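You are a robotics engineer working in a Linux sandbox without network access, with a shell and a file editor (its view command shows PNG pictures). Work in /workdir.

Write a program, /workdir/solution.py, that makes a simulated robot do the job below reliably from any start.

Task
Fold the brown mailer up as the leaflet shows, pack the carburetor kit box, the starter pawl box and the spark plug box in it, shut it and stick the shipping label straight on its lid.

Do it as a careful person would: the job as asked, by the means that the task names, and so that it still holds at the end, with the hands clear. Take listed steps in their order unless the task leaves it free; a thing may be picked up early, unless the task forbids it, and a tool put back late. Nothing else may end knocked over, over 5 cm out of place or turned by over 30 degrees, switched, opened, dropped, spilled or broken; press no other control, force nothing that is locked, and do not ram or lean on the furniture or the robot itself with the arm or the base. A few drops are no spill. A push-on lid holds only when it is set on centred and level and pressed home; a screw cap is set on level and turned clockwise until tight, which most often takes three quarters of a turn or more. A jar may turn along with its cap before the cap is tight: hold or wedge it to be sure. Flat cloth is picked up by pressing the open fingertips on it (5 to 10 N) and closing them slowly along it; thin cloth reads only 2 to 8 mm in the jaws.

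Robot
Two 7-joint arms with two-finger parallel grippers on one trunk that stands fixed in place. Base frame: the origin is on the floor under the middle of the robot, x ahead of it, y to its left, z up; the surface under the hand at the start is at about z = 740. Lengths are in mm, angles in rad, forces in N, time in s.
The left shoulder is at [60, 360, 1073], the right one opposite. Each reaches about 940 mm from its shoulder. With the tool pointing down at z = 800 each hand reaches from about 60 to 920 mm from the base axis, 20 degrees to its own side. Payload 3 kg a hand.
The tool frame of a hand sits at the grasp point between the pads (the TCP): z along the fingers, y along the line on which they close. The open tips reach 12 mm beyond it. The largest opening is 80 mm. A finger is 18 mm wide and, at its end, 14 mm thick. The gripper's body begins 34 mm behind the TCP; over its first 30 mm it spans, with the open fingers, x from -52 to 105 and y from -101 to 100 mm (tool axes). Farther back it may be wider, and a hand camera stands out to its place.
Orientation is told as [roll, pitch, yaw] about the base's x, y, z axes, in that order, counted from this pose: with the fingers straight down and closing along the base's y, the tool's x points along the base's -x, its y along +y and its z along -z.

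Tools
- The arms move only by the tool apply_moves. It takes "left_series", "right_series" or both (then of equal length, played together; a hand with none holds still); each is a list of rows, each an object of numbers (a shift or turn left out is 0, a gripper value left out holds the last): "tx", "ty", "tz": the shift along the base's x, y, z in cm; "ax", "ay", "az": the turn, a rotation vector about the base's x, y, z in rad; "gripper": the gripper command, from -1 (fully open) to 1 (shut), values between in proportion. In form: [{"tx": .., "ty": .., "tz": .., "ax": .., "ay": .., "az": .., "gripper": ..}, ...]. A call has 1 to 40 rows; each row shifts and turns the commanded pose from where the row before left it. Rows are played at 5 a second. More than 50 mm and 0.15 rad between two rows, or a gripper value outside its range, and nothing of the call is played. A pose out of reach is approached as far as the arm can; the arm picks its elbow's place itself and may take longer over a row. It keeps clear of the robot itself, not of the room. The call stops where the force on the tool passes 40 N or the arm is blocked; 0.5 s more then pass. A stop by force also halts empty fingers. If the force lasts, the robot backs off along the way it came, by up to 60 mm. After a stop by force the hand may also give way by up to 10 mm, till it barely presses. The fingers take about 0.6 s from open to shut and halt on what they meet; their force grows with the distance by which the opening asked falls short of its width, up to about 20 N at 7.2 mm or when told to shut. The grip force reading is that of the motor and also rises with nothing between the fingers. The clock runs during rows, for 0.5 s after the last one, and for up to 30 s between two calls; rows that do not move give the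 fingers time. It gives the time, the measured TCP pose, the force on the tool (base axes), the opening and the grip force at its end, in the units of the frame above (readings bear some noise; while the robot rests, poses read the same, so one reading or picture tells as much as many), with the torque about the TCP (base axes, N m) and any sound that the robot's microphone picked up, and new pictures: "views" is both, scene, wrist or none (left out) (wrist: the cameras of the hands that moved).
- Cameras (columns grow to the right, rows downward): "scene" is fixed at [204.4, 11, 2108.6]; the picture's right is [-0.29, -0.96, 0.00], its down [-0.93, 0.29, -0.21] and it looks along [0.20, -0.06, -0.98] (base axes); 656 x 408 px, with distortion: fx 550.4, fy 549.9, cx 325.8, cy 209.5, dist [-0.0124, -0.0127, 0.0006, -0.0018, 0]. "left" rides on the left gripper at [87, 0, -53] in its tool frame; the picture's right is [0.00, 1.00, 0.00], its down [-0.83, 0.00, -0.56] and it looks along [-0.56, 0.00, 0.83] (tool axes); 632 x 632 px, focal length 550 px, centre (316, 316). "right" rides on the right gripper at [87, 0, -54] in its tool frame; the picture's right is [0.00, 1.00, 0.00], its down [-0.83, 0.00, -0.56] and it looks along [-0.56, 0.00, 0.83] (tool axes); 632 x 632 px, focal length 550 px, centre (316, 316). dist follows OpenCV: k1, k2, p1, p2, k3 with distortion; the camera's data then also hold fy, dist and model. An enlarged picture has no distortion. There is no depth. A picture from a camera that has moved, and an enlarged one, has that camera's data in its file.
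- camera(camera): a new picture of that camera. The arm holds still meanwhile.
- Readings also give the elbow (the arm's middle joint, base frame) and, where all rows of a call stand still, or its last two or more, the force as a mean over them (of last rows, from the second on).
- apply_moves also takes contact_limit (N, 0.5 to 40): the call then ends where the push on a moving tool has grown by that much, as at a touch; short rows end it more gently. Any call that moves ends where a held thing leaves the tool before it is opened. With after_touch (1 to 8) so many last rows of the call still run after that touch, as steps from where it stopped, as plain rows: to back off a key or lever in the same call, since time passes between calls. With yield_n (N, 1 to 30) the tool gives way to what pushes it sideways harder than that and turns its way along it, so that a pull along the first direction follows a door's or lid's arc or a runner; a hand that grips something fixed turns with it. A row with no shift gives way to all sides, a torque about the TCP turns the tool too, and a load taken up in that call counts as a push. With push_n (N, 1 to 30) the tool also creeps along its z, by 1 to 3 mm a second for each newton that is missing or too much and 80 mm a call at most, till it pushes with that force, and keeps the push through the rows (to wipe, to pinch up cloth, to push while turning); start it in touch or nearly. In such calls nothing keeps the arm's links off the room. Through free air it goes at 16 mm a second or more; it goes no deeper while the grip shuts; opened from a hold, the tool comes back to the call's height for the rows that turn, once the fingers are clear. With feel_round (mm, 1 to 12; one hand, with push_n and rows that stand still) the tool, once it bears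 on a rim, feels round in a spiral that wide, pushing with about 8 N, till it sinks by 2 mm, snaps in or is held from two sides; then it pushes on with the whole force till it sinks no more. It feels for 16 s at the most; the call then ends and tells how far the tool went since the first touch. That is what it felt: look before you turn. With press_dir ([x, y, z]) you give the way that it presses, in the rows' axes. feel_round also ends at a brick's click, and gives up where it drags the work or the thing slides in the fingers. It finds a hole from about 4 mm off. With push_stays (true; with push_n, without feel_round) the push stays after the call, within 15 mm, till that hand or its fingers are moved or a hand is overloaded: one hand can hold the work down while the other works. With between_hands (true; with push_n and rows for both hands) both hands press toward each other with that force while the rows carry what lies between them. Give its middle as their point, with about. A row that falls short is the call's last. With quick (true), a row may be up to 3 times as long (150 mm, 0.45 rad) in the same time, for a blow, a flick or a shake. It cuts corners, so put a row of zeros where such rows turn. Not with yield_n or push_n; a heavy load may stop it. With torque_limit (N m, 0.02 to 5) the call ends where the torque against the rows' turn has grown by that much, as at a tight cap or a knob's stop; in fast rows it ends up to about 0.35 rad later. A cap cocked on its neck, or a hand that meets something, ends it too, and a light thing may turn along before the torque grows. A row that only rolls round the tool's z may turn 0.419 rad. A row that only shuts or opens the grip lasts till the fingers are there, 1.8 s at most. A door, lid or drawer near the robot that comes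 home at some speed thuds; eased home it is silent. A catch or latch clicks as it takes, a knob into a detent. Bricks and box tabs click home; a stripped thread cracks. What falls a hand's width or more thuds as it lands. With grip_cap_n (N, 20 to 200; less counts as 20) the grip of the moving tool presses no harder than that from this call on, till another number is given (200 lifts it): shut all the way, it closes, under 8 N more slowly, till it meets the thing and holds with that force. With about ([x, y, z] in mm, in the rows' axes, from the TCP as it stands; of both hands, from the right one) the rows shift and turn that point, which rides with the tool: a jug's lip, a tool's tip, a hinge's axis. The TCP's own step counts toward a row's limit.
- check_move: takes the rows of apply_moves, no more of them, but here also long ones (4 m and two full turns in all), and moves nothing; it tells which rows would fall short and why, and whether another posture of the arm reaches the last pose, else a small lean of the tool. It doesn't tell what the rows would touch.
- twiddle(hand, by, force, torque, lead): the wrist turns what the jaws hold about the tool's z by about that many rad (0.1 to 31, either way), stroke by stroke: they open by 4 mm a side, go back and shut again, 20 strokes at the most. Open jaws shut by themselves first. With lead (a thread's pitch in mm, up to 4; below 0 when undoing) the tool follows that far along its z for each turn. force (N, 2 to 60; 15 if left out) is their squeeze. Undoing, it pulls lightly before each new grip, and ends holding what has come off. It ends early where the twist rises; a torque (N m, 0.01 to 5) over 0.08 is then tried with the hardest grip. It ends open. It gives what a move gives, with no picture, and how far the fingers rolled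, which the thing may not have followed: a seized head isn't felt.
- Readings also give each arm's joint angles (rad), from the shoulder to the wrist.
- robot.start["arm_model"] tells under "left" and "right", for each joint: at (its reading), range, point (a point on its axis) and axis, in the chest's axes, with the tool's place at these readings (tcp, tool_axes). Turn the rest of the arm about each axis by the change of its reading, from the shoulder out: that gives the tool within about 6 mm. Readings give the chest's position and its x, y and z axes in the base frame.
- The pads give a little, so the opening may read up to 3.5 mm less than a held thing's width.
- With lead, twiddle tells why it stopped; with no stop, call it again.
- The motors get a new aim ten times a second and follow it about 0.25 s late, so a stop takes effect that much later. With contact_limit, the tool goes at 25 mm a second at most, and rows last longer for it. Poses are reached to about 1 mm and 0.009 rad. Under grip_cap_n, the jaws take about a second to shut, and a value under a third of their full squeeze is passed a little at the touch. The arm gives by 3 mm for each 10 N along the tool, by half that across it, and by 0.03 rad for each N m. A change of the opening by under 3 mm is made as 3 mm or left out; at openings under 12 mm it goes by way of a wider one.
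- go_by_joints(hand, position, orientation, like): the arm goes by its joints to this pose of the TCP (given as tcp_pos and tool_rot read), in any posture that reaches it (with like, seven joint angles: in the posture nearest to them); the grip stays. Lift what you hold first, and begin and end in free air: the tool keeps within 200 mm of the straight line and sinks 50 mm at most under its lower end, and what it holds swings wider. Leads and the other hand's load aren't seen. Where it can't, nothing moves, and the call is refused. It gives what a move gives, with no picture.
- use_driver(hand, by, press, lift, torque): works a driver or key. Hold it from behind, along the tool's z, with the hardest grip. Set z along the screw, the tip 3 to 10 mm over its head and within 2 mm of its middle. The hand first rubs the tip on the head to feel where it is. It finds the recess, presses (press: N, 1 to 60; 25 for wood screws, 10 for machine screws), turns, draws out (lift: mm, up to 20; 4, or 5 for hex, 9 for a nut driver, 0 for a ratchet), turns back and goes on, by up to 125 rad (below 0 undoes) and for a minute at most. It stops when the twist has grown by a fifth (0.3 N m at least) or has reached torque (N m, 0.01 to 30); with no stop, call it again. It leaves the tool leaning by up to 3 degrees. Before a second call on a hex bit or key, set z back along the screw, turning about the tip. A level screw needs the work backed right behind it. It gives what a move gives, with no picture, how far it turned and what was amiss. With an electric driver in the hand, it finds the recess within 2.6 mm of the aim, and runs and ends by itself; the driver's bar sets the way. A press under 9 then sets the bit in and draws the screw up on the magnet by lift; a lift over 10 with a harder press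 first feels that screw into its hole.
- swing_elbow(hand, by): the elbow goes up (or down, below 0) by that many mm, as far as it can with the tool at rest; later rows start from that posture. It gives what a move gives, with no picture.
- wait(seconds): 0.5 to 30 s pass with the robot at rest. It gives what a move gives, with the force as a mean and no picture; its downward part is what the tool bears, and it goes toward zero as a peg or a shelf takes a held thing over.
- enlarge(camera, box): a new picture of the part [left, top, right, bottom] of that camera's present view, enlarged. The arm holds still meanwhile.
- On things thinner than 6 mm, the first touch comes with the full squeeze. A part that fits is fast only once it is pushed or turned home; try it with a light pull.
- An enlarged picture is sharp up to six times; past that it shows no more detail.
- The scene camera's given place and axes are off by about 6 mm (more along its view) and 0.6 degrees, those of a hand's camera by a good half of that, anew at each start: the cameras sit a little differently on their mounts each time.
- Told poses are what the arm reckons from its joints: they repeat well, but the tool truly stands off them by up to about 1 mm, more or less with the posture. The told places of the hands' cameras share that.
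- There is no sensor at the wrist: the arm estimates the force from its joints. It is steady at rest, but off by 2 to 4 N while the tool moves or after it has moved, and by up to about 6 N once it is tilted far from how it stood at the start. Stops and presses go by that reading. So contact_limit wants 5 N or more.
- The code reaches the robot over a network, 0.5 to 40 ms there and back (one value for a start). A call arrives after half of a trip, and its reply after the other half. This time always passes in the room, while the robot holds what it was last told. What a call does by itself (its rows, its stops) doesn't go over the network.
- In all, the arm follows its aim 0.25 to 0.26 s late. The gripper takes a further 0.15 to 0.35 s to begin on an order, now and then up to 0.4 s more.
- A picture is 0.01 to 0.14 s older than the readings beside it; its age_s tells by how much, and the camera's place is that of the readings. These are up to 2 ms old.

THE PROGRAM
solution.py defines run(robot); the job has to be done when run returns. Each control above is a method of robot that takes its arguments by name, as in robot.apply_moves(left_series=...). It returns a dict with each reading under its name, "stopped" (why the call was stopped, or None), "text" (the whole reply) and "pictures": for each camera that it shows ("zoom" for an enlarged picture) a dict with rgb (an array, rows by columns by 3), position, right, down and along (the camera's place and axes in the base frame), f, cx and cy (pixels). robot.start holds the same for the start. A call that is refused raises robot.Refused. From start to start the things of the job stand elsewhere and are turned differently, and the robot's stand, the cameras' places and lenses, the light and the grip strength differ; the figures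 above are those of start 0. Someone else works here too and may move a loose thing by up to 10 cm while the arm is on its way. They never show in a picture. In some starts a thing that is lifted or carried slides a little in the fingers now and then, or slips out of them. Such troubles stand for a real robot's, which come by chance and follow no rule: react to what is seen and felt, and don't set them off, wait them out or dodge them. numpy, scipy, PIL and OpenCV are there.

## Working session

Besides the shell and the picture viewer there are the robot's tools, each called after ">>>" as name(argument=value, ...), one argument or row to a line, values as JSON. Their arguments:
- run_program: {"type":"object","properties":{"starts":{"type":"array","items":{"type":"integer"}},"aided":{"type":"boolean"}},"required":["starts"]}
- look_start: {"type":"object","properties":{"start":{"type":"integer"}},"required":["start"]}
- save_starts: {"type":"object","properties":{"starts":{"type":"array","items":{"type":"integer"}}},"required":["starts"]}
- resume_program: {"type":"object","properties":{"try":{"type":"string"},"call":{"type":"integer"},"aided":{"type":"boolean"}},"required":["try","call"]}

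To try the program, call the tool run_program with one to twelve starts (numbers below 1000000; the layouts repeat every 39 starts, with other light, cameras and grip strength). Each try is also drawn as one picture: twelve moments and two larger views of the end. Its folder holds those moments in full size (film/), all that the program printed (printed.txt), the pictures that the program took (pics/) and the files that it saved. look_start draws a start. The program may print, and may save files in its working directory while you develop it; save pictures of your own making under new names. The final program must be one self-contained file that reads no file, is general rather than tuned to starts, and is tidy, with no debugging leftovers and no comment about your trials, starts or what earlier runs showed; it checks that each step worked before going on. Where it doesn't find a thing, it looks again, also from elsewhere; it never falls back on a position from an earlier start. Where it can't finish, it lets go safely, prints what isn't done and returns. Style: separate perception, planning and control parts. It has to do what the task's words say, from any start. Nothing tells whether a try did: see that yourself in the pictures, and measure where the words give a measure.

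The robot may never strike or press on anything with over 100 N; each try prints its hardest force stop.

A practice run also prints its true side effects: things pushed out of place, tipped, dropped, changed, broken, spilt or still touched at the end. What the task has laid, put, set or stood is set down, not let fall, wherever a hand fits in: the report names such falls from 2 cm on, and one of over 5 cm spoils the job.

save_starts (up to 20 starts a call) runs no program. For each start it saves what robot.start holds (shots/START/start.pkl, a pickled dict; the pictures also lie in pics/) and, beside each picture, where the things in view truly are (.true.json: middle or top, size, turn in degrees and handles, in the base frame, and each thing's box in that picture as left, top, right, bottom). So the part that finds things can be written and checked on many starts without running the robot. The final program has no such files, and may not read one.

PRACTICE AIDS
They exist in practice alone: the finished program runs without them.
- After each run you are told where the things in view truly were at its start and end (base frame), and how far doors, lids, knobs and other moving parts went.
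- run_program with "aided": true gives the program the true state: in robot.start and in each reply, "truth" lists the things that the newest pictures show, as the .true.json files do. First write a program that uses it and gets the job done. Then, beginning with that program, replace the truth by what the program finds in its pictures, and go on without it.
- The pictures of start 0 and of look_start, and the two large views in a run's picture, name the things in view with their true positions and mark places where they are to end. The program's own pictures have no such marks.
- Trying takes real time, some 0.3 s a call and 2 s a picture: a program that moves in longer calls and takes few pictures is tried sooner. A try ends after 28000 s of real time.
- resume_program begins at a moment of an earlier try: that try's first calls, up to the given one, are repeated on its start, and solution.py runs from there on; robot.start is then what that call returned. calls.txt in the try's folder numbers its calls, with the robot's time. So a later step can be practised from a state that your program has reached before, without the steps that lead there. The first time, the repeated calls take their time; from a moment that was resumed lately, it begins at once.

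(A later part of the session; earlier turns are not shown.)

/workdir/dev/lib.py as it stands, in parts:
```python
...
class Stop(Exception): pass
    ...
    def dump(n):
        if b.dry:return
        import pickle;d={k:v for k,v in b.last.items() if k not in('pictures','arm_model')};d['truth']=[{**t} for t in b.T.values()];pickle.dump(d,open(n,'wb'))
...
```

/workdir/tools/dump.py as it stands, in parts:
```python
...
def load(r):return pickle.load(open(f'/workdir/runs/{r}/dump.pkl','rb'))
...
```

>>> run_program(
  starts=[2,14,19,24,25,27,35],
  aided=true,
)

```text
start 2: the program ran to its end; ended at 140 s after 101 calls; force stops 0; side effects: none; picture: runs/066_start2/film.png
truly, at the start (base frame, mm): brown mailer middle [526.0, -13.0, 741.0], turned -68.0 degrees; carburetor kit box middle [377.0, 276.0, 748.0], turned -76.0 degrees; brown mailer inside top [530.0, -12.0, 743.0], turned -68.0 degrees; starter pawl box middle [704.0, 293.0, 748.0], turned -164.0 degrees; spark plug box middle [547.0, 339.0, 751.0], turned -137.0 degrees; shipping label middle [689.0, -279.0, 815.0], turned -122.0 degrees; brown mailer right wall top middle [590.0, -167.0, 741.0], turned to 0.0 degrees (shut 90.0, open 0.0); brown mailer right outer wall middle [576.0, -134.0, 741.0], turned to 0.0 degrees (shut 90.0, open 0.0); brown mailer right inner wall middle [603.0, -200.0, 741.0], turned to 0.0 degrees (shut 90.0, open 0.0); brown mailer right back ear middle [659.0, -91.0, 741.0], turned to 0.0 degrees (shut 90.0, open 0.0); label feeder middle [717.0, -296.0, 777.0], turned -122.0 degrees; brown mailer back wall middle [613.0, 23.0, 741.0], turned to -0.0 degrees (shut 90.0, open 0.0); brown mailer right lid wing middle [742.0, -44.0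, 741.0], turned to 0.0 degrees (shut 90.0, open 0.0); brown mailer left inner wall middle [449.0, 174.0, 741.0], turned to 0.0 degrees (shut 90.0, open 0.0); brown mailer front wall middle [440.0, -49.0, 741.0], turned to 0.0 degrees (shut 90.0, open 0.0); brown mailer left wall top middle [463.0, 141.0, 741.0], turned to 0.0 degrees (shut 90.0, open 0.0)
truly, at the end (base frame, mm): brown mailer middle [403.0, -12.0, 742.0], turned -90.0 degrees; carburetor kit box middle [453.0, 421.0, 748.0], turned -76.0 degrees; brown mailer inside top [407.0, -12.0, 743.0], turned -90.0 degrees; starter pawl box middle [704.0, 293.0, 748.0], turned -164.0 degrees; spark plug box middle [547.0, 339.0, 751.0], turned -137.0 degrees; shipping label middle [689.0, -279.0, 815.0], turned -122.0 degrees; brown mailer left inner wall middle [403.0, 190.0, 742.0], turned to -0.0 degrees (shut 90.0, open 0.0); brown mailer right inner wall middle [403.0, -215.0, 742.0], turned to -0.0 degrees (shut 90.0, open 0.0); brown mailer left wall top middle [403.0, 154.0, 742.0], turned to 0.0 degrees (shut 90.0, open 0.0); brown mailer right wall top middle [403.0, -179.0, 742.0], turned to 0.0 degrees (shut 90.0, open 0.0); brown mailer right back ear middle [496.0, -135.0, 747.0], turned to 0.0 degrees (shut 90.0, open 0.0); brown mailer left back ear middle [496.0, 110.0, 747.0], turned to 0.0 degrees (shut 90.0, open 0.0); brown mailer left outer wall middle [403.0, 119.0, 742.0], turned to 0.1 degrees (shut 90.0, open 0.0); brown mailer right outer wall middle [403.0, -143.0, 742.0], turned to 0.1 degrees (shut 90.0, open 0.0); brown mailer right lid wing middle [589.0, -124.0, 763.0], turned to 0.0 degrees (shut 90.0, open 0.0); brown mailer left lid wing middle [589.0, 99.0, 763.0],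 turned to 0.0 degrees (shut 90.0, open 0.0)
truly, parts that move: brown mailer right wall top turns from 90 (shut) to 0 (open) degrees: 0 at the start, 0 to 0.1 on the way, 0 at the end; brown mailer right outer wall turns from 90 (shut) to 0 (open) degrees: 0 at the start, 0 to 3.5 on the way, 0.1 at the end; brown mailer right inner wall turns from 90 (shut) to 0 (open) degrees: 0 at the start, 0 to 0 on the way, -0 at the end; brown mailer right back ear turns from 90 (shut) to 0 (open) degrees: 0 at the start, 0 to 0 on the way, 0 at the end; brown mailer back wall turns from 90 (shut) to 0 (open) degrees: -0 at the start, -0 to 27.4 on the way, 10.2 at the end; brown mailer right lid wing turns from 90 (shut) to 0 (open) degrees: 0 at the start, 0 to 0 on the way, 0 at the end; brown mailer left inner wall turns from 90 (shut) to 0 (open) degrees: 0 at the start, 0 to 0 on the way, -0 at the end; brown mailer front wall turns from 90 (shut) to 0 (open) degrees: 0 at the start, 0 to 42 on the way, 22.2 at the end
Trying to fold the front wall up: the front wall stays at 22 degrees
undone ['fold the front wall up'] 140s

start 14: the program ran to its end; ended at 156 s after 114 calls; force stops 0; side effects: none; picture: runs/066_start14/film.png
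truly, at the start (base frame, mm): brown mailer middle [474.0, -78.0, 741.0], turned -84.0 degrees; carburetor kit box middle [547.0, 418.0, 748.0], turned 133.0 degrees; brown mailer inside top [478.0, -78.0, 743.0], turned -84.0 degrees; starter pawl box middle [354.0, 226.0, 748.0], turned -28.0 degrees; spark plug box middle [547.0, 274.0, 751.0], turned -97.0 degrees; shipping label middle [474.0, -442.0, 815.0], turned -66.0 degrees; brown mailer right back ear middle [579.0, -190.0, 741.0], turned to 0.0 degrees (shut 90.0, open 0.0); brown mailer right lid wing middle [672.0, -169.0, 741.0], turned to 0.0 degrees (shut 90.0, open 0.0); brown mailer back wall middle [568.0, -68.0, 741.0], turned to -0.0 degrees (shut 90.0, open 0.0); brown mailer lid middle [660.0, -59.0, 741.0], turned to -0.0 degrees (shut 90.0, open 0.0); brown mailer right outer wall middle [488.0, -208.0, 741.0], turned to 0.0 degrees (shut 90.0, open 0.0); brown mailer right wall top middle [491.0, -244.0, 741.0], turned to 0.0 degrees (shut 90.0, open 0.0); brown mailer right inner wall middle [495.0, -279.0, 741.0], turned to 0.0 degrees (shut 90.0, open 0.0); brown mailer left inner wall middle [454.0, 123.0, 741.0], turned to 0.0 degrees (shut 90.0, open 0.0); brown mailer tuck flap middle [748.0, -50.0, 741.0], turned to -0.0 degrees (shut 90.0, open 0.0); brown mailer left wall top middle [457.0, 88.0, 741.0], turned to 0.0 degrees (shut 90.0, open 0.0)
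truly, at the end (base frame, mm): brown mailer middle [356.0, 1.0, 742.0], turned -90.0 degrees; carburetor kit box middle [547.0, 418.0, 748.0], turned 133.0 degrees; brown mailer inside top [360.0, 1.0, 743.0], turned -90.0 degrees; starter pawl box middle [444.0, 360.0, 748.0], turned -28.0 degrees; spark plug box middle [443.0, 499.0, 751.0], turned 83.0 degrees; shipping label middle [474.0, -442.0, 815.0], turned -66.0 degrees; brown mailer left back ear middle [449.0, 124.0, 742.0], turned to 0.1 degrees (shut 90.0, open 0.0); label feeder middle [504.0, -429.0, 777.0], turned -66.0 degrees; brown mailer left inner wall middle [357.0, 203.0, 742.0], turned to 0.0 degrees (shut 90.0, open 0.0); brown mailer right inner wall middle [356.0, -201.0, 742.0], turned to 0.0 degrees (shut 90.0, open 0.0); brown mailer left wall top middle [356.0, 168.0, 742.0], turned to 0.1 degrees (shut 90.0, open 0.0); brown mailer left lid wing middle [544.0, 112.0, 742.0], turned to 0.0 degrees (shut 90.0, open 0.0); brown mailer right back ear middle [449.0, -121.0, 742.0], turned to 0.0 degrees (shut 90.0, open 0.0); brown mailer right wall top middle [356.0, -166.0, 742.0], turned to 0.1 degrees (shut 90.0, open 0.0); brown mailer right lid wing middle [543.0, -110.0, 742.0], turned to 0.0 degrees (shut 90.0, open 0.0); brown mailer left outer wall middle [356.0, 132.0, 742.0], turned to 0.0 degrees (shut 90.0, open 0.0)
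truly, parts that move: brown mailer right back ear turns from 90 (shut) to 0 (open) degrees: 0 at the start, 0 to 0 on the way, 0 at the end; brown mailer right lid wing turns from 90 (shut) to 0 (open) degrees: 0 at the start, 0 to 0 on the way, 0 at the end; brown mailer back wall turns from 90 (shut) to 0 (open) degrees: -0 at the start, -0 to -0 on the way, 0 at the end; brown mailer lid turns from 90 (shut) to 0 (open) degrees: -0 at the start, -0 to -0 on the way, -0 at the end; brown mailer right outer wall turns from 90 (shut) to 0 (open) degrees: 0 at the start, 0 to 0 on the way, 0 at the end; brown mailer right wall top turns from 90 (shut) to 0 (open) degrees: 0 at the start, 0 to 0.1 on the way, 0.1 at the end; brown mailer right inner wall turns from 90 (shut) to 0 (open) degrees: 0 at the start, 0 to 0 on the way, 0 at the end; brown mailer left inner wall turns from 90 (shut) to 0 (open) degrees: 0 at the start, 0 to 0 on the way, 0 at the end
Trying to fold the front wall up: a pose is out of reach
undone ['fold the front wall up'] 156s

start 19: the program ran to its end; ended at 235 s after 143 calls; force stops 0; side effects: none; picture: runs/066_start19/film.png
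truly, at the start (base frame, mm): brown mailer middle [637.0, 59.0, 741.0], turned -178.0 degrees; carburetor kit box middle [640.0, 311.0, 748.0], turned 56.0 degrees; brown mailer inside top [637.0, 55.0, 743.0], turned -178.0 degrees; starter pawl box middle [740.0, 338.0, 748.0], turned -146.0 degrees; spark plug box middle [531.0, 309.0, 751.0], turned -118.0 degrees; shipping label middle [668.0, -390.0, 815.0], turned -90.0 degrees; brown mailer right lid wing middle [532.0, -132.0, 741.0], turned to 0.0 degrees (shut 90.0, open 0.0); brown mailer lid middle [644.0, -127.0, 741.0], turned to -0.0 degrees (shut 90.0, open 0.0); brown mailer tuck flap middle [647.0, -216.0, 741.0], turned to -0.0 degrees (shut 90.0, open 0.0); brown mailer right back ear middle [518.0, -38.0, 741.0], turned to 0.0 degrees (shut 90.0, open 0.0); brown mailer back wall middle [640.0, -35.0, 741.0], turned to -0.0 degrees (shut 90.0, open 0.0); brown mailer left lid wing middle [755.0, -124.0, 741.0], turned to 0.0 degrees (shut 90.0, open 0.0); brown mailer right front ear middle [511.0, 148.0, 741.0], turned to -0.0 degrees (shut 90.0, open 0.0); label feeder middle [701.0, -390.0, 777.0], turned -90.0 degrees; brown mailer left back ear middle [763.0, -29.0, 741.0], turned to 0.0 degrees (shut 90.0, open 0.0); brown mailer right outer wall middle [506.0, 55.0, 741.0], turned to 0.0 degrees (shut 90.0, open 0.0)
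truly, at the end (base frame, mm): brown mailer middle [473.0, -7.0, 742.0], turned -94.0 degrees; carburetor kit box middle [631.0, 398.0, 748.0], turned 56.0 degrees; brown mailer inside top [477.0, -7.0, 743.0], turned -94.0 degrees; starter pawl box middle [740.0, 338.0, 748.0], turned -146.0 degrees; spark plug box middle [490.0, 338.0, 751.0], turned -118.0 degrees; shipping label middle [668.0, -390.0, 815.0], turned -90.0 degrees; brown mailer left inner wall middle [487.0, 195.0, 742.0], turned to 0.0 degrees (shut 90.0, open 0.0); brown mailer right inner wall middle [460.0, -209.0, 742.0], turned to 0.1 degrees (shut 90.0, open 0.0); brown mailer left wall top middle [484.0, 159.0, 742.0], turned to 0.1 degrees (shut 90.0, open 0.0); brown mailer right wall top middle [462.0, -174.0, 742.0], turned to 0.8 degrees (shut 90.0, open 0.0); brown mailer left front ear middle [415.0, 119.0, 772.0], turned to -0.8 degrees (shut 90.0, open 0.0); brown mailer left outer wall middle [482.0, 124.0, 742.0], turned to 0.1 degrees (shut 90.0, open 0.0); brown mailer right front ear middle [399.0, -125.0, 772.0], turned to -0.6 degrees (shut 90.0, open 0.0); brown mailer right outer wall middle [465.0, -138.0, 742.0], turned to 0.2 degrees (shut 90.0, open 0.0); brown mailer right back ear middle [558.0, -135.0, 742.0], turned to 1.0 degrees (shut 90.0, open 0.0); brown mailer left back ear middle [574.0, 109.0, 742.0], turned to 0.1 degrees (shut 90.0, open 0.0)
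truly, parts that move: brown mailer right lid wing turns from 90 (shut) to 0 (open) degrees: 0 at the start, 0 to 1.3 on the way, 1 at the end; brown mailer lid turns from 90 (shut) to 0 (open) degrees: -0 at the start, -0 to 1.8 on the way, -0 at the end; brown mailer tuck flap turns from 90 (shut) to 0 (open) degrees: -0 at the start, -0 to 0.2 on the way, 0.2 at the end; brown mailer right back ear turns from 90 (shut) to 0 (open) degrees: 0 at the start, 0 to 1.4 on the way, 1 at the end; brown mailer back wall turns from 90 (shut) to 0 (open) degrees: -0 at the start, -0 to 2.1 on the way, -0 at the end; brown mailer left lid wing turns from 90 (shut) to 0 (open) degrees: 0 at the start, 0 to 0.1 on the way, 0.1 at the end; brown mailer right front ear turns from 90 (shut) to 0 (open) degrees: -0 at the start, -13.3 to -0 on the way, -0.6 at the end; brown mailer left back ear turns from 90 (shut) to 0 (open) degrees: 0 at the start, 0 to 0.1 on the way, 0.1 at the end
Trying to raise the lid: the back wall stays at -0 degrees
The left hand is held up: a pose is out of reach
undone ['raise the lid'] 235s

start 24: the program ran to its end; ended at 167 s after 111 calls; force stops 1, the hardest at 40 N; side effects: none; picture: runs/066_start24/film.png
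truly, at the start (base frame, mm): brown mailer middle [501.0, -9.0, 741.0], turned -89.0 degrees; carburetor kit box middle [618.0, 336.0, 748.0], turned 94.0 degrees; brown mailer inside top [505.0, -9.0, 743.0], turned -89.0 degrees; starter pawl box middle [731.0, 319.0, 748.0], turned 43.0 degrees; spark plug box middle [448.0, 355.0, 751.0], turned -173.0 degrees; shipping label middle [490.0, -388.0, 815.0], turned -67.0 degrees; brown mailer right outer wall middle [504.0, -140.0, 741.0], turned to 0.0 degrees (shut 90.0, open 0.0); brown mailer right back ear middle [596.0, -130.0, 741.0], turned to 0.0 degrees (shut 90.0, open 0.0); brown mailer right wall top middle [505.0, -176.0, 741.0], turned to 0.0 degrees (shut 90.0, open 0.0); brown mailer left inner wall middle [496.0, 193.0, 741.0], turned to 0.0 degrees (shut 90.0, open 0.0); brown mailer right inner wall middle [505.0, -211.0, 741.0], turned to 0.0 degrees (shut 90.0, open 0.0); brown mailer back wall middle [595.0, -7.0, 741.0], turned to -0.0 degrees (shut 90.0, open 0.0); brown mailer left wall top middle [497.0, 158.0, 741.0], turned to 0.0 degrees (shut 90.0, open 0.0); brown mailer right lid wing middle [691.0, -116.0, 741.0], turned to 0.0 degrees (shut 90.0, open 0.0); brown mailer front wall middle [407.0, -11.0, 741.0], turned to 0.0 degrees (shut 90.0, open 0.0); brown mailer left outer wall middle [498.0, 122.0, 741.0], turned to 0.0 degrees (shut 90.0, open 0.0)
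truly, at the end (base frame, mm): brown mailer middle [456.0, 62.0, 742.0], turned -90.0 degrees; carburetor kit box middle [618.0, 336.0, 748.0], turned 94.0 degrees; brown mailer inside top [460.0, 62.0, 743.0], turned -90.0 degrees; starter pawl box middle [726.0, 400.0, 748.0], turned 43.0 degrees; spark plug box middle [445.0, 400.0, 751.0], turned -174.0 degrees; shipping label middle [490.0, -388.0, 815.0], turned -67.0 degrees; brown mailer left inner wall middle [454.0, 265.0, 742.0], turned to -0.0 degrees (shut 90.0, open 0.0); brown mailer right inner wall middle [457.0, -140.0, 742.0], turned to -0.0 degrees (shut 90.0, open 0.0); brown mailer left wall top middle [455.0, 229.0, 742.0], turned to 0.1 degrees (shut 90.0, open 0.0); brown mailer right wall top middle [457.0, -104.0, 742.0], turned to -0.0 degrees (shut 90.0, open 0.0); brown mailer left outer wall middle [455.0, 193.0, 742.0], turned to -0.0 degrees (shut 90.0, open 0.0); brown mailer left back ear middle [547.0, 185.0, 747.0], turned to 0.0 degrees (shut 90.0, open 0.0); brown mailer right outer wall middle [457.0, -69.0, 742.0], turned to 0.0 degrees (shut 90.0, open 0.0); label feeder middle [520.0, -376.0, 777.0], turned -67.0 degrees; brown mailer left front ear middle [365.0, 184.0, 754.0], turned to -0.1 degrees (shut 90.0, open 0.0); brown mailer right back ear middle [549.0, -59.0, 747.0], turned to 0.0 degrees (shut 90.0, open 0.0)
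truly, parts that move: brown mailer right outer wall turns from 90 (shut) to 0 (open) degrees: 0 at the start, 0 to 3.6 on the way, 0 at the end; brown mailer right back ear turns from 90 (shut) to 0 (open) degrees: 0 at the start, 0 to 0 on the way, 0 at the end; brown mailer right wall top turns from 90 (shut) to 0 (open) degrees: 0 at the start, 0 to 0.1 on the way, -0 at the end; brown mailer left inner wall turns from 90 (shut) to 0 (open) degrees: 0 at the start, 0 to 0 on the way, -0 at the end; brown mailer right inner wall turns from 90 (shut) to 0 (open) degrees: 0 at the start, 0 to 0 on the way, -0 at the end; brown mailer back wall turns from 90 (shut) to 0 (open) degrees: -0 at the start, -0 to 28.1 on the way, 10.1 at the end; brown mailer left wall top turns from 90 (shut) to 0 (open) degrees: 0 at the start, 0 to 0.1 on the way, 0.1 at the end; brown mailer right lid wing turns from 90 (shut) to 0 (open) degrees: 0 at the start, 0 to 0 on the way, 0 at the end
Trying to fold the front wall up: stopped in row 4 (left hand): the force on the tool passed its limit at 40 N (the readings are from after the stop); the commanded pose is now the measured one
undone ['fold the front wall up'] 167s

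start 25: the program ran to its end; ended at 157 s after 108 calls; force stops 1, the hardest at 40 N; side effects: none; picture: runs/066_start25/film.png
truly, at the start (base frame, mm): brown mailer middle [660.0, -82.0, 741.0], turned 132.0 degrees; carburetor kit box middle [531.0, 203.0, 748.0], turned 73.0 degrees; brown mailer inside top [657.0, -85.0, 743.0], turned 132.0 degrees; starter pawl box middle [887.0, 227.0, 748.0], turned -118.0 degrees; spark plug box middle [639.0, 298.0, 751.0], turned 1.0 degrees; shipping label middle [755.0, -392.0, 815.0], turned -86.0 degrees; brown mailer left lid wing middle [595.0, -290.0, 741.0], turned to 0.0 degrees (shut 90.0, open 0.0); brown mailer lid middle [521.0, -206.0, 741.0], turned to -0.0 degrees (shut 90.0, open 0.0); brown mailer left back ear middle [673.0, -235.0, 741.0], turned to 0.0 degrees (shut 90.0, open 0.0); brown mailer tuck flap middle [455.0, -265.0, 741.0], turned to -0.0 degrees (shut 90.0, open 0.0); brown mailer back wall middle [590.0, -145.0, 741.0], turned to -0.0 degrees (shut 90.0, open 0.0); brown mailer right front ear middle [648.0, 71.0, 741.0], turned to -0.0 degrees (shut 90.0, open 0.0); brown mailer right inner wall middle [525.0, 69.0, 741.0], turned to 0.0 degrees (shut 90.0, open 0.0); label feeder middle [788.0, -390.0, 777.0], turned -86.0 degrees; brown mailer right wall top middle [549.0, 42.0, 741.0], turned to 0.0 degrees (shut 90.0, open 0.0); brown mailer left outer wall middle [748.0, -180.0, 741.0], turned to 0.0 degrees (shut 90.0, open 0.0)
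truly, at the end (base frame, mm): brown mailer middle [509.0, 20.0, 752.0], turned -92.0 degrees; carburetor kit box middle [515.0, 341.0, 748.0], turned 72.0 degrees; brown mailer inside top [513.0, 20.0, 753.0], turned -92.0 degrees; starter pawl box middle [887.0, 227.0, 748.0], turned -118.0 degrees; spark plug box middle [639.0, 298.0, 751.0], turned 1.0 degrees; shipping label middle [755.0, -392.0, 815.0], turned -86.0 degrees; brown mailer left inner wall middle [516.0, 223.0, 752.0], turned to -0.0 degrees (shut 90.0, open 0.0); brown mailer right inner wall middle [501.0, -182.0, 752.0], turned to -0.0 degrees (shut 90.0, open 0.0); brown mailer left wall top middle [515.0, 187.0, 752.0], turned to 0.0 degrees (shut 90.0, open 0.0); brown mailer right wall top middle [502.0, -146.0, 752.0], turned to -0.1 degrees (shut 90.0, open 0.0); brown mailer left front ear middle [426.0, 146.0, 779.0], turned to -0.3 degrees (shut 90.0, open 0.0); brown mailer left outer wall middle [513.0, 151.0, 752.0], turned to -0.0 degrees (shut 90.0, open 0.0); brown mailer right outer wall middle [504.0, -110.0, 752.0], turned to 0.1 degrees (shut 90.0, open 0.0); brown mailer right front ear middle [417.0, -99.0, 779.0], turned to -0.5 degrees (shut 90.0, open 0.0); brown mailer left back ear middle [605.0, 139.0, 742.0], turned to 0.1 degrees (shut 90.0, open 0.0); brown mailer right back ear middle [596.0, -105.0, 742.0], turned to 0.0 degrees (shut 90.0, open 0.0)
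truly, parts that move: brown mailer left lid wing turns from 90 (shut) to 0 (open) degrees: 0 at the start, 0 to 0.1 on the way, 0.1 at the end; brown mailer lid turns from 90 (shut) to 0 (open) degrees: -0 at the start, -0.5 to 0.2 on the way, -0.4 at the end; brown mailer left back ear turns from 90 (shut) to 0 (open) degrees: 0 at the start, 0 to 0.1 on the way, 0.1 at the end; brown mailer tuck flap turns from 90 (shut) to 0 (open) degrees: -0 at the start, -0 to 0.1 on the way, 0.1 at the end; brown mailer back wall turns from 90 (shut) to 0 (open) degrees: -0 at the start, -0 to 27.6 on the way, 10 at the end; brown mailer right front ear turns from 90 (shut) to 0 (open) degrees: -0 at the start, -0.5 to 0.3 on the way, -0.5 at the end; brown mailer right inner wall turns from 90 (shut) to 0 (open) degrees: 0 at the start, 0 to 0 on the way, -0 at the end; brown mailer right wall top turns from 90 (shut) to 0 (open) degrees: 0 at the start, -0.1 to 0 on the way, -0.1 at the end
Trying to fold the front wall up: stopped in row 4 (left hand): the force on the tool passed its limit at 40 N (the readings are from after the stop); the commanded pose is now the measured one
undone ['fold the front wall up'] 157s

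start 27: the program ran to its end; ended at 126 s after 87 calls; force stops 0; side effects: none; picture: runs/066_start27/film.png
truly, at the start (base frame, mm): brown mailer middle [517.0, 25.0, 741.0], turned -79.0 degrees; carburetor kit box middle [511.0, 428.0, 748.0], turned -155.0 degrees; brown mailer inside top [521.0, 26.0, 743.0], turned -79.0 degrees; starter pawl box middle [645.0, 450.0, 748.0], turned -67.0 degrees; spark plug box middle [540.0, 308.0, 751.0], turned -6.0 degrees; shipping label middle [605.0, -290.0, 815.0], turned -98.0 degrees; brown mailer right wall top middle [549.0, -139.0, 741.0], turned to 0.0 degrees (shut 90.0, open 0.0); brown mailer right inner wall middle [556.0, -173.0, 741.0], turned to 0.0 degrees (shut 90.0, open 0.0); brown mailer right outer wall middle [542.0, -104.0, 741.0], turned to 0.0 degrees (shut 90.0, open 0.0); brown mailer right back ear middle [632.0, -77.0, 741.0], turned to 0.0 degrees (shut 90.0, open 0.0); brown mailer right front ear middle [450.0, -113.0, 741.0], turned to -0.0 degrees (shut 90.0, open 0.0); label feeder middle [638.0, -295.0, 777.0], turned -98.0 degrees; brown mailer back wall middle [609.0, 43.0, 741.0], turned to -0.0 degrees (shut 90.0, open 0.0); brown mailer right lid wing middle [722.0, -48.0, 741.0], turned to 0.0 degrees (shut 90.0, open 0.0); brown mailer front wall middle [425.0, 7.0, 741.0], turned to 0.0 degrees (shut 90.0, open 0.0); brown mailer left inner wall middle [477.0, 223.0, 741.0], turned to 0.0 degrees (shut 90.0, open 0.0)
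truly, at the end (base frame, mm): brown mailer middle [409.0, 0.0, 753.0], turned -89.0 degrees; carburetor kit box middle [511.0, 428.0, 748.0], turned -155.0 degrees; brown mailer inside top [413.0, 0.0, 754.0], turned -89.0 degrees; starter pawl box middle [645.0, 450.0, 748.0], turned -67.0 degrees; spark plug box middle [540.0, 308.0, 751.0], turned -6.0 degrees; shipping label middle [605.0, -290.0, 815.0], turned -98.0 degrees; brown mailer right inner wall middle [412.0, -202.0, 754.0], turned to -0.0 degrees (shut 90.0, open 0.0); brown mailer left inner wall middle [406.0, 202.0, 754.0], turned to -0.0 degrees (shut 90.0, open 0.0); brown mailer right wall top middle [412.0, -167.0, 753.0], turned to 0.1 degrees (shut 90.0, open 0.0); brown mailer left wall top middle [406.0, 167.0, 754.0], turned to 0.0 degrees (shut 90.0, open 0.0); brown mailer right outer wall middle [411.0, -131.0, 753.0], turned to 0.5 degrees (shut 90.0, open 0.0); brown mailer left outer wall middle [407.0, 131.0, 753.0], turned to 0.6 degrees (shut 90.0, open 0.0); label feeder middle [638.0, -295.0, 777.0], turned -98.0 degrees; brown mailer left back ear middle [498.0, 124.0, 742.0], turned to 0.0 degrees (shut 90.0, open 0.0); brown mailer right back ear middle [503.0, -121.0, 742.0], turned to 0.0 degrees (shut 90.0, open 0.0); brown mailer right front ear middle [325.0, -124.0, 782.0], turned to -0.5 degrees (shut 90.0, open 0.0)
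truly, parts that move: brown mailer right wall top turns from 90 (shut) to 0 (open) degrees: 0 at the start, 0 to 0.1 on the way, 0.1 at the end; brown mailer right inner wall turns from 90 (shut) to 0 (open) degrees: 0 at the start, 0 to 0 on the way, -0 at the end; brown mailer right outer wall turns from 90 (shut) to 0 (open) degrees: 0 at the start, 0 to 3.1 on the way, 0.5 at the end; brown mailer right back ear turns from 90 (shut) to 0 (open) degrees: 0 at the start, 0 to 0 on the way, 0 at the end; brown mailer right front ear turns from 90 (shut) to 0 (open) degrees: -0 at the start, -0.5 to 0.2 on the way, -0.5 at the end; brown mailer back wall turns from 90 (shut) to 0 (open) degrees: -0 at the start, -0 to 27.8 on the way, 10.5 at the end; brown mailer right lid wing turns from 90 (shut) to 0 (open) degrees: 0 at the start, 0 to 0 on the way, 0 at the end; brown mailer front wall turns from 90 (shut) to 0 (open) degrees: 0 at the start, 0 to 42 on the way, 24.2 at the end
Trying to fold the front wall up: the front wall stays at 24 degrees
undone ['fold the front wall up'] 126s

start 35: the program ran to its end; ended at 216 s after 134 calls; force stops 0; side effects: none; picture: runs/066_start35/film.png
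truly, at the start (base frame, mm): brown mailer middle [560.0, -1.0, 741.0], turned -102.0 degrees; carburetor kit box middle [829.0, 172.0, 748.0], turned 40.0 degrees; starter pawl box middle [673.0, 381.0, 748.0], turned 161.0 degrees; spark plug box middle [756.0, 230.0, 751.0], turned -89.0 degrees; shipping label middle [783.0, -345.0, 815.0], turned -95.0 degrees; brown mailer left inner wall middle [602.0, 197.0, 741.0], turned to 0.0 degrees (shut 90.0, open 0.0); brown mailer left wall top middle [595.0, 162.0, 741.0], turned to 0.0 degrees (shut 90.0, open 0.0); label feeder middle [816.0, -348.0, 777.0], turned -95.0 degrees; brown mailer right back ear middle [625.0, -140.0, 741.0], turned to 0.0 degrees (shut 90.0, open 0.0); brown mailer right lid wing middle [720.0, -149.0, 741.0], turned to 0.0 degrees (shut 90.0, open 0.0); brown mailer right inner wall middle [518.0, -199.0, 741.0], turned to 0.0 degrees (shut 90.0, open 0.0); brown mailer left outer wall middle [587.0, 127.0, 741.0], turned to 0.0 degrees (shut 90.0, open 0.0); brown mailer left front ear middle [495.0, 138.0, 741.0], turned to -0.0 degrees (shut 90.0, open 0.0); brown mailer right outer wall middle [533.0, -129.0, 741.0], turned to 0.0 degrees (shut 90.0, open 0.0); brown mailer left back ear middle [676.0, 99.0, 741.0], turned to 0.0 degrees (shut 90.0, open 0.0); brown mailer back wall middle [652.0, -21.0, 741.0], turned to -0.0 degrees (shut 90.0, open 0.0)
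truly, at the end (base frame, mm): brown mailer middle [525.0, 48.0, 742.0], turned -93.0 degrees; carburetor kit box middle [782.0, 460.0, 748.0], turned 40.0 degrees; brown mailer inside top [529.0, 48.0, 743.0], turned -93.0 degrees; starter pawl box middle [673.0, 381.0, 748.0], turned 161.0 degrees; spark plug box middle [563.0, 379.0, 751.0], turned -90.0 degrees; shipping label middle [783.0, -345.0, 815.0], turned -95.0 degrees; brown mailer right inner wall middle [514.0, -154.0, 742.0], turned to 0.2 degrees (shut 90.0, open 0.0); brown mailer left inner wall middle [535.0, 250.0, 742.0], turned to 0.0 degrees (shut 90.0, open 0.0); brown mailer right wall top middle [516.0, -118.0, 742.0], turned to 0.7 degrees (shut 90.0, open 0.0); brown mailer left wall top middle [533.0, 215.0, 742.0], turned to 0.1 degrees (shut 90.0, open 0.0); brown mailer left front ear middle [465.0, 174.0, 772.0], turned to -0.8 degrees (shut 90.0, open 0.0); brown mailer right front ear middle [453.0, -71.0, 772.0], turned to -0.6 degrees (shut 90.0, open 0.0); brown mailer right outer wall middle [518.0, -83.0, 742.0], turned to 0.0 degrees (shut 90.0, open 0.0); brown mailer left outer wall middle [531.0, 179.0, 742.0], turned to 0.0 degrees (shut 90.0, open 0.0); brown mailer right back ear middle [611.0, -79.0, 742.0], turned to 0.9 degrees (shut 90.0, open 0.0); brown mailer left back ear middle [623.0, 166.0, 742.0], turned to 0.6 degrees (shut 90.0, open 0.0)
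truly, parts that move: brown mailer left inner wall turns from 90 (shut) to 0 (open) degrees: 0 at the start, 0 to 0 on the way, 0 at the end; brown mailer left wall top turns from 90 (shut) to 0 (open) degrees: 0 at the start, 0 to 0.1 on the way, 0.1 at the end; brown mailer right back ear turns from 90 (shut) to 0 (open) degrees: 0 at the start, 0 to 1.5 on the way, 0.9 at the end; brown mailer right lid wing turns from 90 (shut) to 0 (open) degrees: 0 at the start, 0 to 1.3 on the way, 1.3 at the end; brown mailer right inner wall turns from 90 (shut) to 0 (open) degrees: 0 at the start, 0 to 0.3 on the way, 0.2 at the end; brown mailer left outer wall turns from 90 (shut) to 0 (open) degrees: 0 at the start, 0 to 0.4 on the way, 0 at the end; brown mailer left front ear turns from 90 (shut) to 0 (open) degrees: -0 at the start, -14.3 to -0 on the way, -0.8 at the end; brown mailer right outer wall turns from 90 (shut) to 0 (open) degrees: 0 at the start, 0 to 2.2 on the way, 0 at the end
Trying to raise the lid: the back wall stays at -0 degrees
The left hand is held up: a pose is out of reach
undone ['raise the lid'] 216s
```

```bash
cd /workdir; for s in 2 14 19 24 25 27 35; do echo == $s; cat runs/066_start$s/log.txt; done
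cat > tools/tr.py <<'E'
import sys,pickle,numpy as np
np.set_printoptions(precision=1,suppress=True,linewidth=250)
r,a,b=sys.argv[1],int(sys.argv[2]),int(sys.argv[3]);D=pickle.load(open(f'/workdir/runs/{r}/dump.pkl','rb'))
def short(n): return n.replace('left ','L').replace('right ','R').replace(' wall','').replace('wall ','').replace('front ear','fe').replace('back ear','be').replace('lid wing','wg').replace(' flap','')
for t in D['trace']:
    if a<=t['n']<=b:
        s=f"#{t['n']} {t.get('clock',0):.0f} {t['call'][:8]} {(t['at'] or [''])[0]}"
        for h in (t['hands'] if len(sys.argv)<5 else ('left','right')):
            if h+'_tcp_pos' in t:s+=f" |{h[0]} {np.array(t[h+'_tcp_pos'])} F{np.array(t[h+'_wrist_force']).round(0)} w{t[h+'_grip_width']}"
        T=t['truth']
        if T:s+=' '+' '.join(f"{short(k)}={v['now']:.0f}" for k,v in T.items() if abs(v.get('now',0))>2)
        print(s,*t['notes'])
E
python3 tools/tr.py 066_start2 75 101 b; cat dev/front.py
```

```text
== 2
#0 0s --- 0 find the things
#28 40s --- 1 slide the blank to the table's edge
#51 0s true 525.9 -13.1 -67.6 
#58 0s true 409.7 -13.9 -88.9 
#63 0s true 409.7 -14.0 -88.9 
#70 0s true 404.1 -13.9 -89.9 
#70 0s --- 2 fold the front wall up
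#91 0s true 403.3 -12.3 -90.0 front=22 back=10
#91 0s FAILED the front wall stays at 22 degrees
== 14
#0 0s --- 0 find the things
#28 41s --- 1 slide the blank to the table's edge
#33 48s REFUSED go_by_joints left [353.4 224.9 884.2] it found no way there; nothing moved
#69 0s true 474.3 -77.9 -84.2 
#76 0s true 367.7 -15.5 -88.3 
#81 0s true 367.7 -15.5 -88.3 
#88 0s true 355.2 -10.3 -90.0 
#88 0s --- 2 fold the front wall up
#91 119s REFUSED go_by_joints right [202.5 -42.3 855.3] it found no way there; nothing moved
#99 135s ['fold_front_wall:1605'] right hand out of reach, approached as far as the arm can: row 8 (row 8: the arm would meet the robot's body; short by 5
#100 136s ['fold_front_wall:1607'] right hand out of reach, approached as far as the arm can: row 1 (row 1: the arm would meet the robot's body; short by 7
#100 136s FAILED a pose is out of reach
#108 147s REFUSED go_by_joints right [ 305.2 -138.1  928.3] it found no way there; nothing moved
== 19
#0 0s --- 0 find the things
#28 40s --- 1 slide the blank to the table's edge
#66 0s true 636.6 59.3 -177.7 
#73 0s true 523.6 31.3 -112.9 
#78 0s true 523.3 31.5 -112.9 
#85 0s true 501.2 2.6 -91.8 
#85 0s --- 2 fold the front wall up
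#107 0s true 504.3 2.0 -92.3 front=82
#107 0s --- 3 raise the lid
#117 0s true 472.3 -1.0 -90.6 front=85
#131 0s true 473.7 -8.0 -94.0 front=82
#131 0s FAILED the back wall stays at -0 degrees
#133 216s ['back_off:1450'] left hand out of reach, approached as far as the arm can: row 4 (row 4: the arm is stretched; short by 14.0 mm and 0.0 r
== 24
#0 0s --- 0 find the things
#28 41s --- 1 slide the blank to the table's edge
#66 0s true 500.7 -9.0 -88.9 
#73 0s true 464.1 44.5 -90.0 
#78 0s true 464.1 44.6 -89.9 
#85 0s true 457.1 49.0 -89.5 
#85 0s --- 2 fold the front wall up
#99 148s ['fold_front_wall:1611'] STOP stopped in row 4 (left hand): the force on the tool passed its limit at 40 N (the readings are from after the stop); the commanded pose is now the mea
#99 148s FAILED stopped in row 4 (left hand): the force on the tool passed its limit at 40 N (the readings are from after the stop); the commanded pose is now the measured one
== 25
#0 0s --- 0 find the things
#27 38s --- 1 slide the blank to the table's edge
#49 0s true 660.3 -82.3 131.7 
#56 0s true 602.1 10.0 -175.5 
#62 0s true 601.7 10.0 -175.3 
#69 0s true 528.2 35.1 -109.8 
#74 0s true 528.1 35.2 -109.8 
#81 0s true 506.2 7.9 -91.7 
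#81 0s --- 2 fold the front wall up
#96 139s ['fold_front_wall:1611'] STOP stopped in row 4 (left hand): the force on the tool passed its limit at 40 N (the readings are from after the stop); the commanded pose is now the mea
#96 139s FAILED stopped in row 4 (left hand): the force on the tool passed its limit at 40 N (the readings are from after the stop); the commanded pose is now the measured one
== 27
#0 0s --- 0 find the things
#28 41s --- 1 slide the blank to the table's edge
#37 0s true 516.8 24.9 -78.6 
#44 0s true 412.7 1.0 -88.9 
#49 0s true 412.7 0.9 -88.9 
#56 0s true 409.2 -1.0 -88.9 
#56 0s --- 2 fold the front wall up
#77 0s true 409.3 0.0 -88.9 front=24
#77 0s FAILED the front wall stays at 24 degrees
== 35
#0 0s --- 0 find the things
#28 40s --- 1 slide the blank to the table's edge
#70 0s true 559.8 -1.0 -102.1 
#77 0s true 555.6 53.6 -90.6 
#77 0s --- 2 fold the front wall up
#98 0s true 556.3 54.7 -91.1 front=83
#98 0s --- 3 raise the lid
#108 0s true 523.7 59.7 -90.6 front=85
#122 0s true 525.3 53.0 -93.4 front=82
#122 0s FAILED the back wall stays at -0 degrees
#124 198s ['back_off:1450'] left hand out of reach, approached as far as the arm can: row 4 (row 4: the arm is stretched; short by 8.0 mm and 0.0 ra
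#75 94 go_by_jo press:1417 |l [442.3 -40.8 875.9] F[-0.  2. -0.] w0.0 |r [251.5 -46.2 855.4] F[2. 0. 0.] w14.0 
#76 95 apply_mo press:1418 |l [442.6 -41.  773.3] F[-0.  0. -0.] w0.0 |r [251.6 -46.1 855.4] F[ 1.  0. -0.] w14.0 
#77 98 apply_mo press:1419 |l [442.1 -41.  757.5] F[-4.  4. 18.] w0.0 |r [251.3 -46.  855.4] F[ 1.  0. -0.] w14.0 
#78 99 apply_mo press:1419 |l [442.  -40.9 757.5] F[-1.  1. 18.] w0.0 |r [251.3 -46.  855.4] F[ 1.  0. -0.] w14.0 
#79 101 apply_mo fold_front_wall:1604 |l [442.  -40.9 757.5] F[-2.  0. 18.] w0.0 |r [251.5 -46.6 764.9] F[1. 1. 1.] w14.0 
#80 103 apply_mo fold_front_wall:1605 |l [442.  -40.9 757.5] F[-2.  1. 18.] w0.0 |r [251.3 -46.2 727.1] F[2. 1. 0.] w14.0 
#81 110 apply_mo fold_front_wall:1607 |l [448.7 -40.  768.4] F[11.  1. 17.] w0.0 |r [365.8 -45.4 777.1] F[-14.   1.  -1.] w14.0 front=42 back=27 Router=4 Louter=4
#82 116 wait fold_front_wall:1609 |l [448.7 -40.1 768.4] F[11.  1. 18.] w0.0 |r [365.8 -45.4 777. ] F[-14.   0.  -1.] w14.0 front=42 back=27 Router=4 Louter=4
#83 118 apply_mo fold_front_wall:1610 |l [442.8 -39.9 762.8] F[ 1.  2. 15.] w0.0 |r [306.5 -46.2 797.7] F[ 1. -0. -2.] w13.8 front=34 back=14 Router=3 Louter=3
#84 119 apply_mo fold_front_wall:1611 |l [441.7 -39.6 757.9] F[-1.  5. 18.] w0.0 |r [307.2 -46.2 887.7] F[ 0. -0. -0.] w14.0 back=10 front=22
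#85 120 apply_mo fold_front_wall:1612 |l [440.3 -39.  882.6] F[ 0. -1. -2.] w0.0 |r [307.5 -46.5 887.7] F[1. 0. 0.] w14.0 front=22 back=10
#86 122 apply_mo fold_front_wall:1613 |l [440.3 -39.  882.6] F[ 0. -1. -2.] w80.0 |r [307.4 -46.5 887.7] F[1. 0. 0.] w14.0 front=22 back=10
#87 123 go_by_jo fold_front_wall:1613 |l [643.4  66.6 917. ] F[-0. -0. -1.] w80.0 |r [307.5 -46.2 887.7] F[1. 1. 0.] w14.0 front=22 back=10
#88 124 go_by_jo fold_front_wall:1613 |l [683.7  86.9 924.4] F[-1. -0. -2.] w80.0 |r [307.4 -46.6 887.7] F[ 1.  0. -0.] w14.0 front=22 back=10
#89 0 enlarge look:1380 front=22 back=10
#90 0 camera look:1380 front=22 back=10
#91 0 camera look:1380 front=22 back=10
#92 126 apply_mo back_off:1448 |l [683.7  87.2 924.3] F[-1. -0. -1.] w80.0 |r [307.4 -46.5 887.7] F[ 1.  0. -0.] w14.0 front=22 back=10
#93 127 apply_mo back_off:1450 |l [685.  130.7 979.5] F[-0. -1. -2.] w80.0 |r [307.4 -46.5 887.8] F[ 1.  1. -1.] w14.0 front=22 back=10
#94 128 apply_mo back_off:1451 |l [684.7 129.8 994.1] F[-1.  1. -2.] w80.0 |r [307.4 -46.5 887.7] F[ 1.  1. -1.] w14.0 front=22 back=10
#95 130 apply_mo back_off:1448 |l [684.7 129.9 993.9] F[-1.  1. -2.] w80.0 |r [307.4 -46.5 887.8] F[ 1.  1. -1.] w38.0 front=22 back=10
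#96 131 apply_mo back_off:1450 |l [684.7 130.  993.8] F[-1.  1. -2.] w80.0 |r [265.9 -46.8 943.5] F[ 1.  1. -2.] w38.0 front=22
#97 132 apply_mo back_off:1451 |l [684.6 129.9 993.9] F[-2.  1. -2.] w80.0 |r [265.4 -46.4 958.4] F[1. 1. 0.] w38.0 front=22
#98 136 go_by_jo back_off:1455 |l [478.  238.6 927.2] F[ 1.  0. -0.] w80.0 |r [265.2 -46.4 958.2] F[ 1. -1. -1.] w38.0 front=22
#99 137 apply_mo back_off:1455 |l [478.1 238.5 927.2] F[ 1.  0. -0.] w80.0 |r [265.3 -46.4 958.2] F[ 1. -1. -1.] w80.0 front=22
#100 139 go_by_jo back_off:1455 |l [478.2 238.5 927.1] F[ 0. -0. -1.] w80.0 |r [ 418.  -198.5  936.2] F[-0.  1. -0.] w80.0 
#101 140 go_by_jo back_off:1455 |l [478.2 238.9 927. ] F[-0.  0. -1.] w80.0 |r [ 482.8 -263.7  927.5] F[0. 1. 1.] w80.0 
def begin(b,h,P,want=40):
    K=b.arm[h];az=np.arctan2(360+P.p[1]*SIDE[h],P.p[0]-60)
    q=K.ease(A(az-1,.75,.9,2.4,-1.2,.65,az+.8-rad(P.yaw*SIDE[h])),P,20,0)[1]
    for i in range(6):q=K.solve(q,P,want)
    b.joints(h,P,q);b.go(h,P)
def front(b,var=0):
    F=here(b);L=F.of('left')
    begin(b,'left',L(100,-130,130,180,w=14),50);begin(b,'right',F(100,50,140,180,(15,15)),45)
    hold(b,'right',18,-30,33,180,(14,24));h='left';F=here(b).of(h)
    E=Edge(F,(32,-126.3),(0,-1),180);get_under(b,h,E,64.6,['front wall'],dbg=False);rep(b,'under',h)
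    W=lambda th,r=56:on_wall(F,32,th,r,180,np.interp(th,(55,120),(35,44)))
    b.go(h,[swing(h,E,64.6,th,l,lam,.5) for th,l,lam in((24,11,10),(32,10,22),(42,9,32),(55,8,35))]+[W(th) for th in range(70,151,10)],step=8,views='wrist');rep(b,'150',h)
    b.wait(6)
    b.go(h,[W(th,58) for th in(125,100,70)],step=15,views='wrist');rep(b,'rest',h)
    b.go(h,[W(th,58) for th in(100,125,140,150)+((157,) if var else ())],step=10,views='wrist');rep(b,f'again {var}',h)
    b.wait(3 if var else 20)
    b.go(h,[W(th,58) for th in(140,120,100,70)],step=15,views='wrist');rep(b,'rest',h)
```

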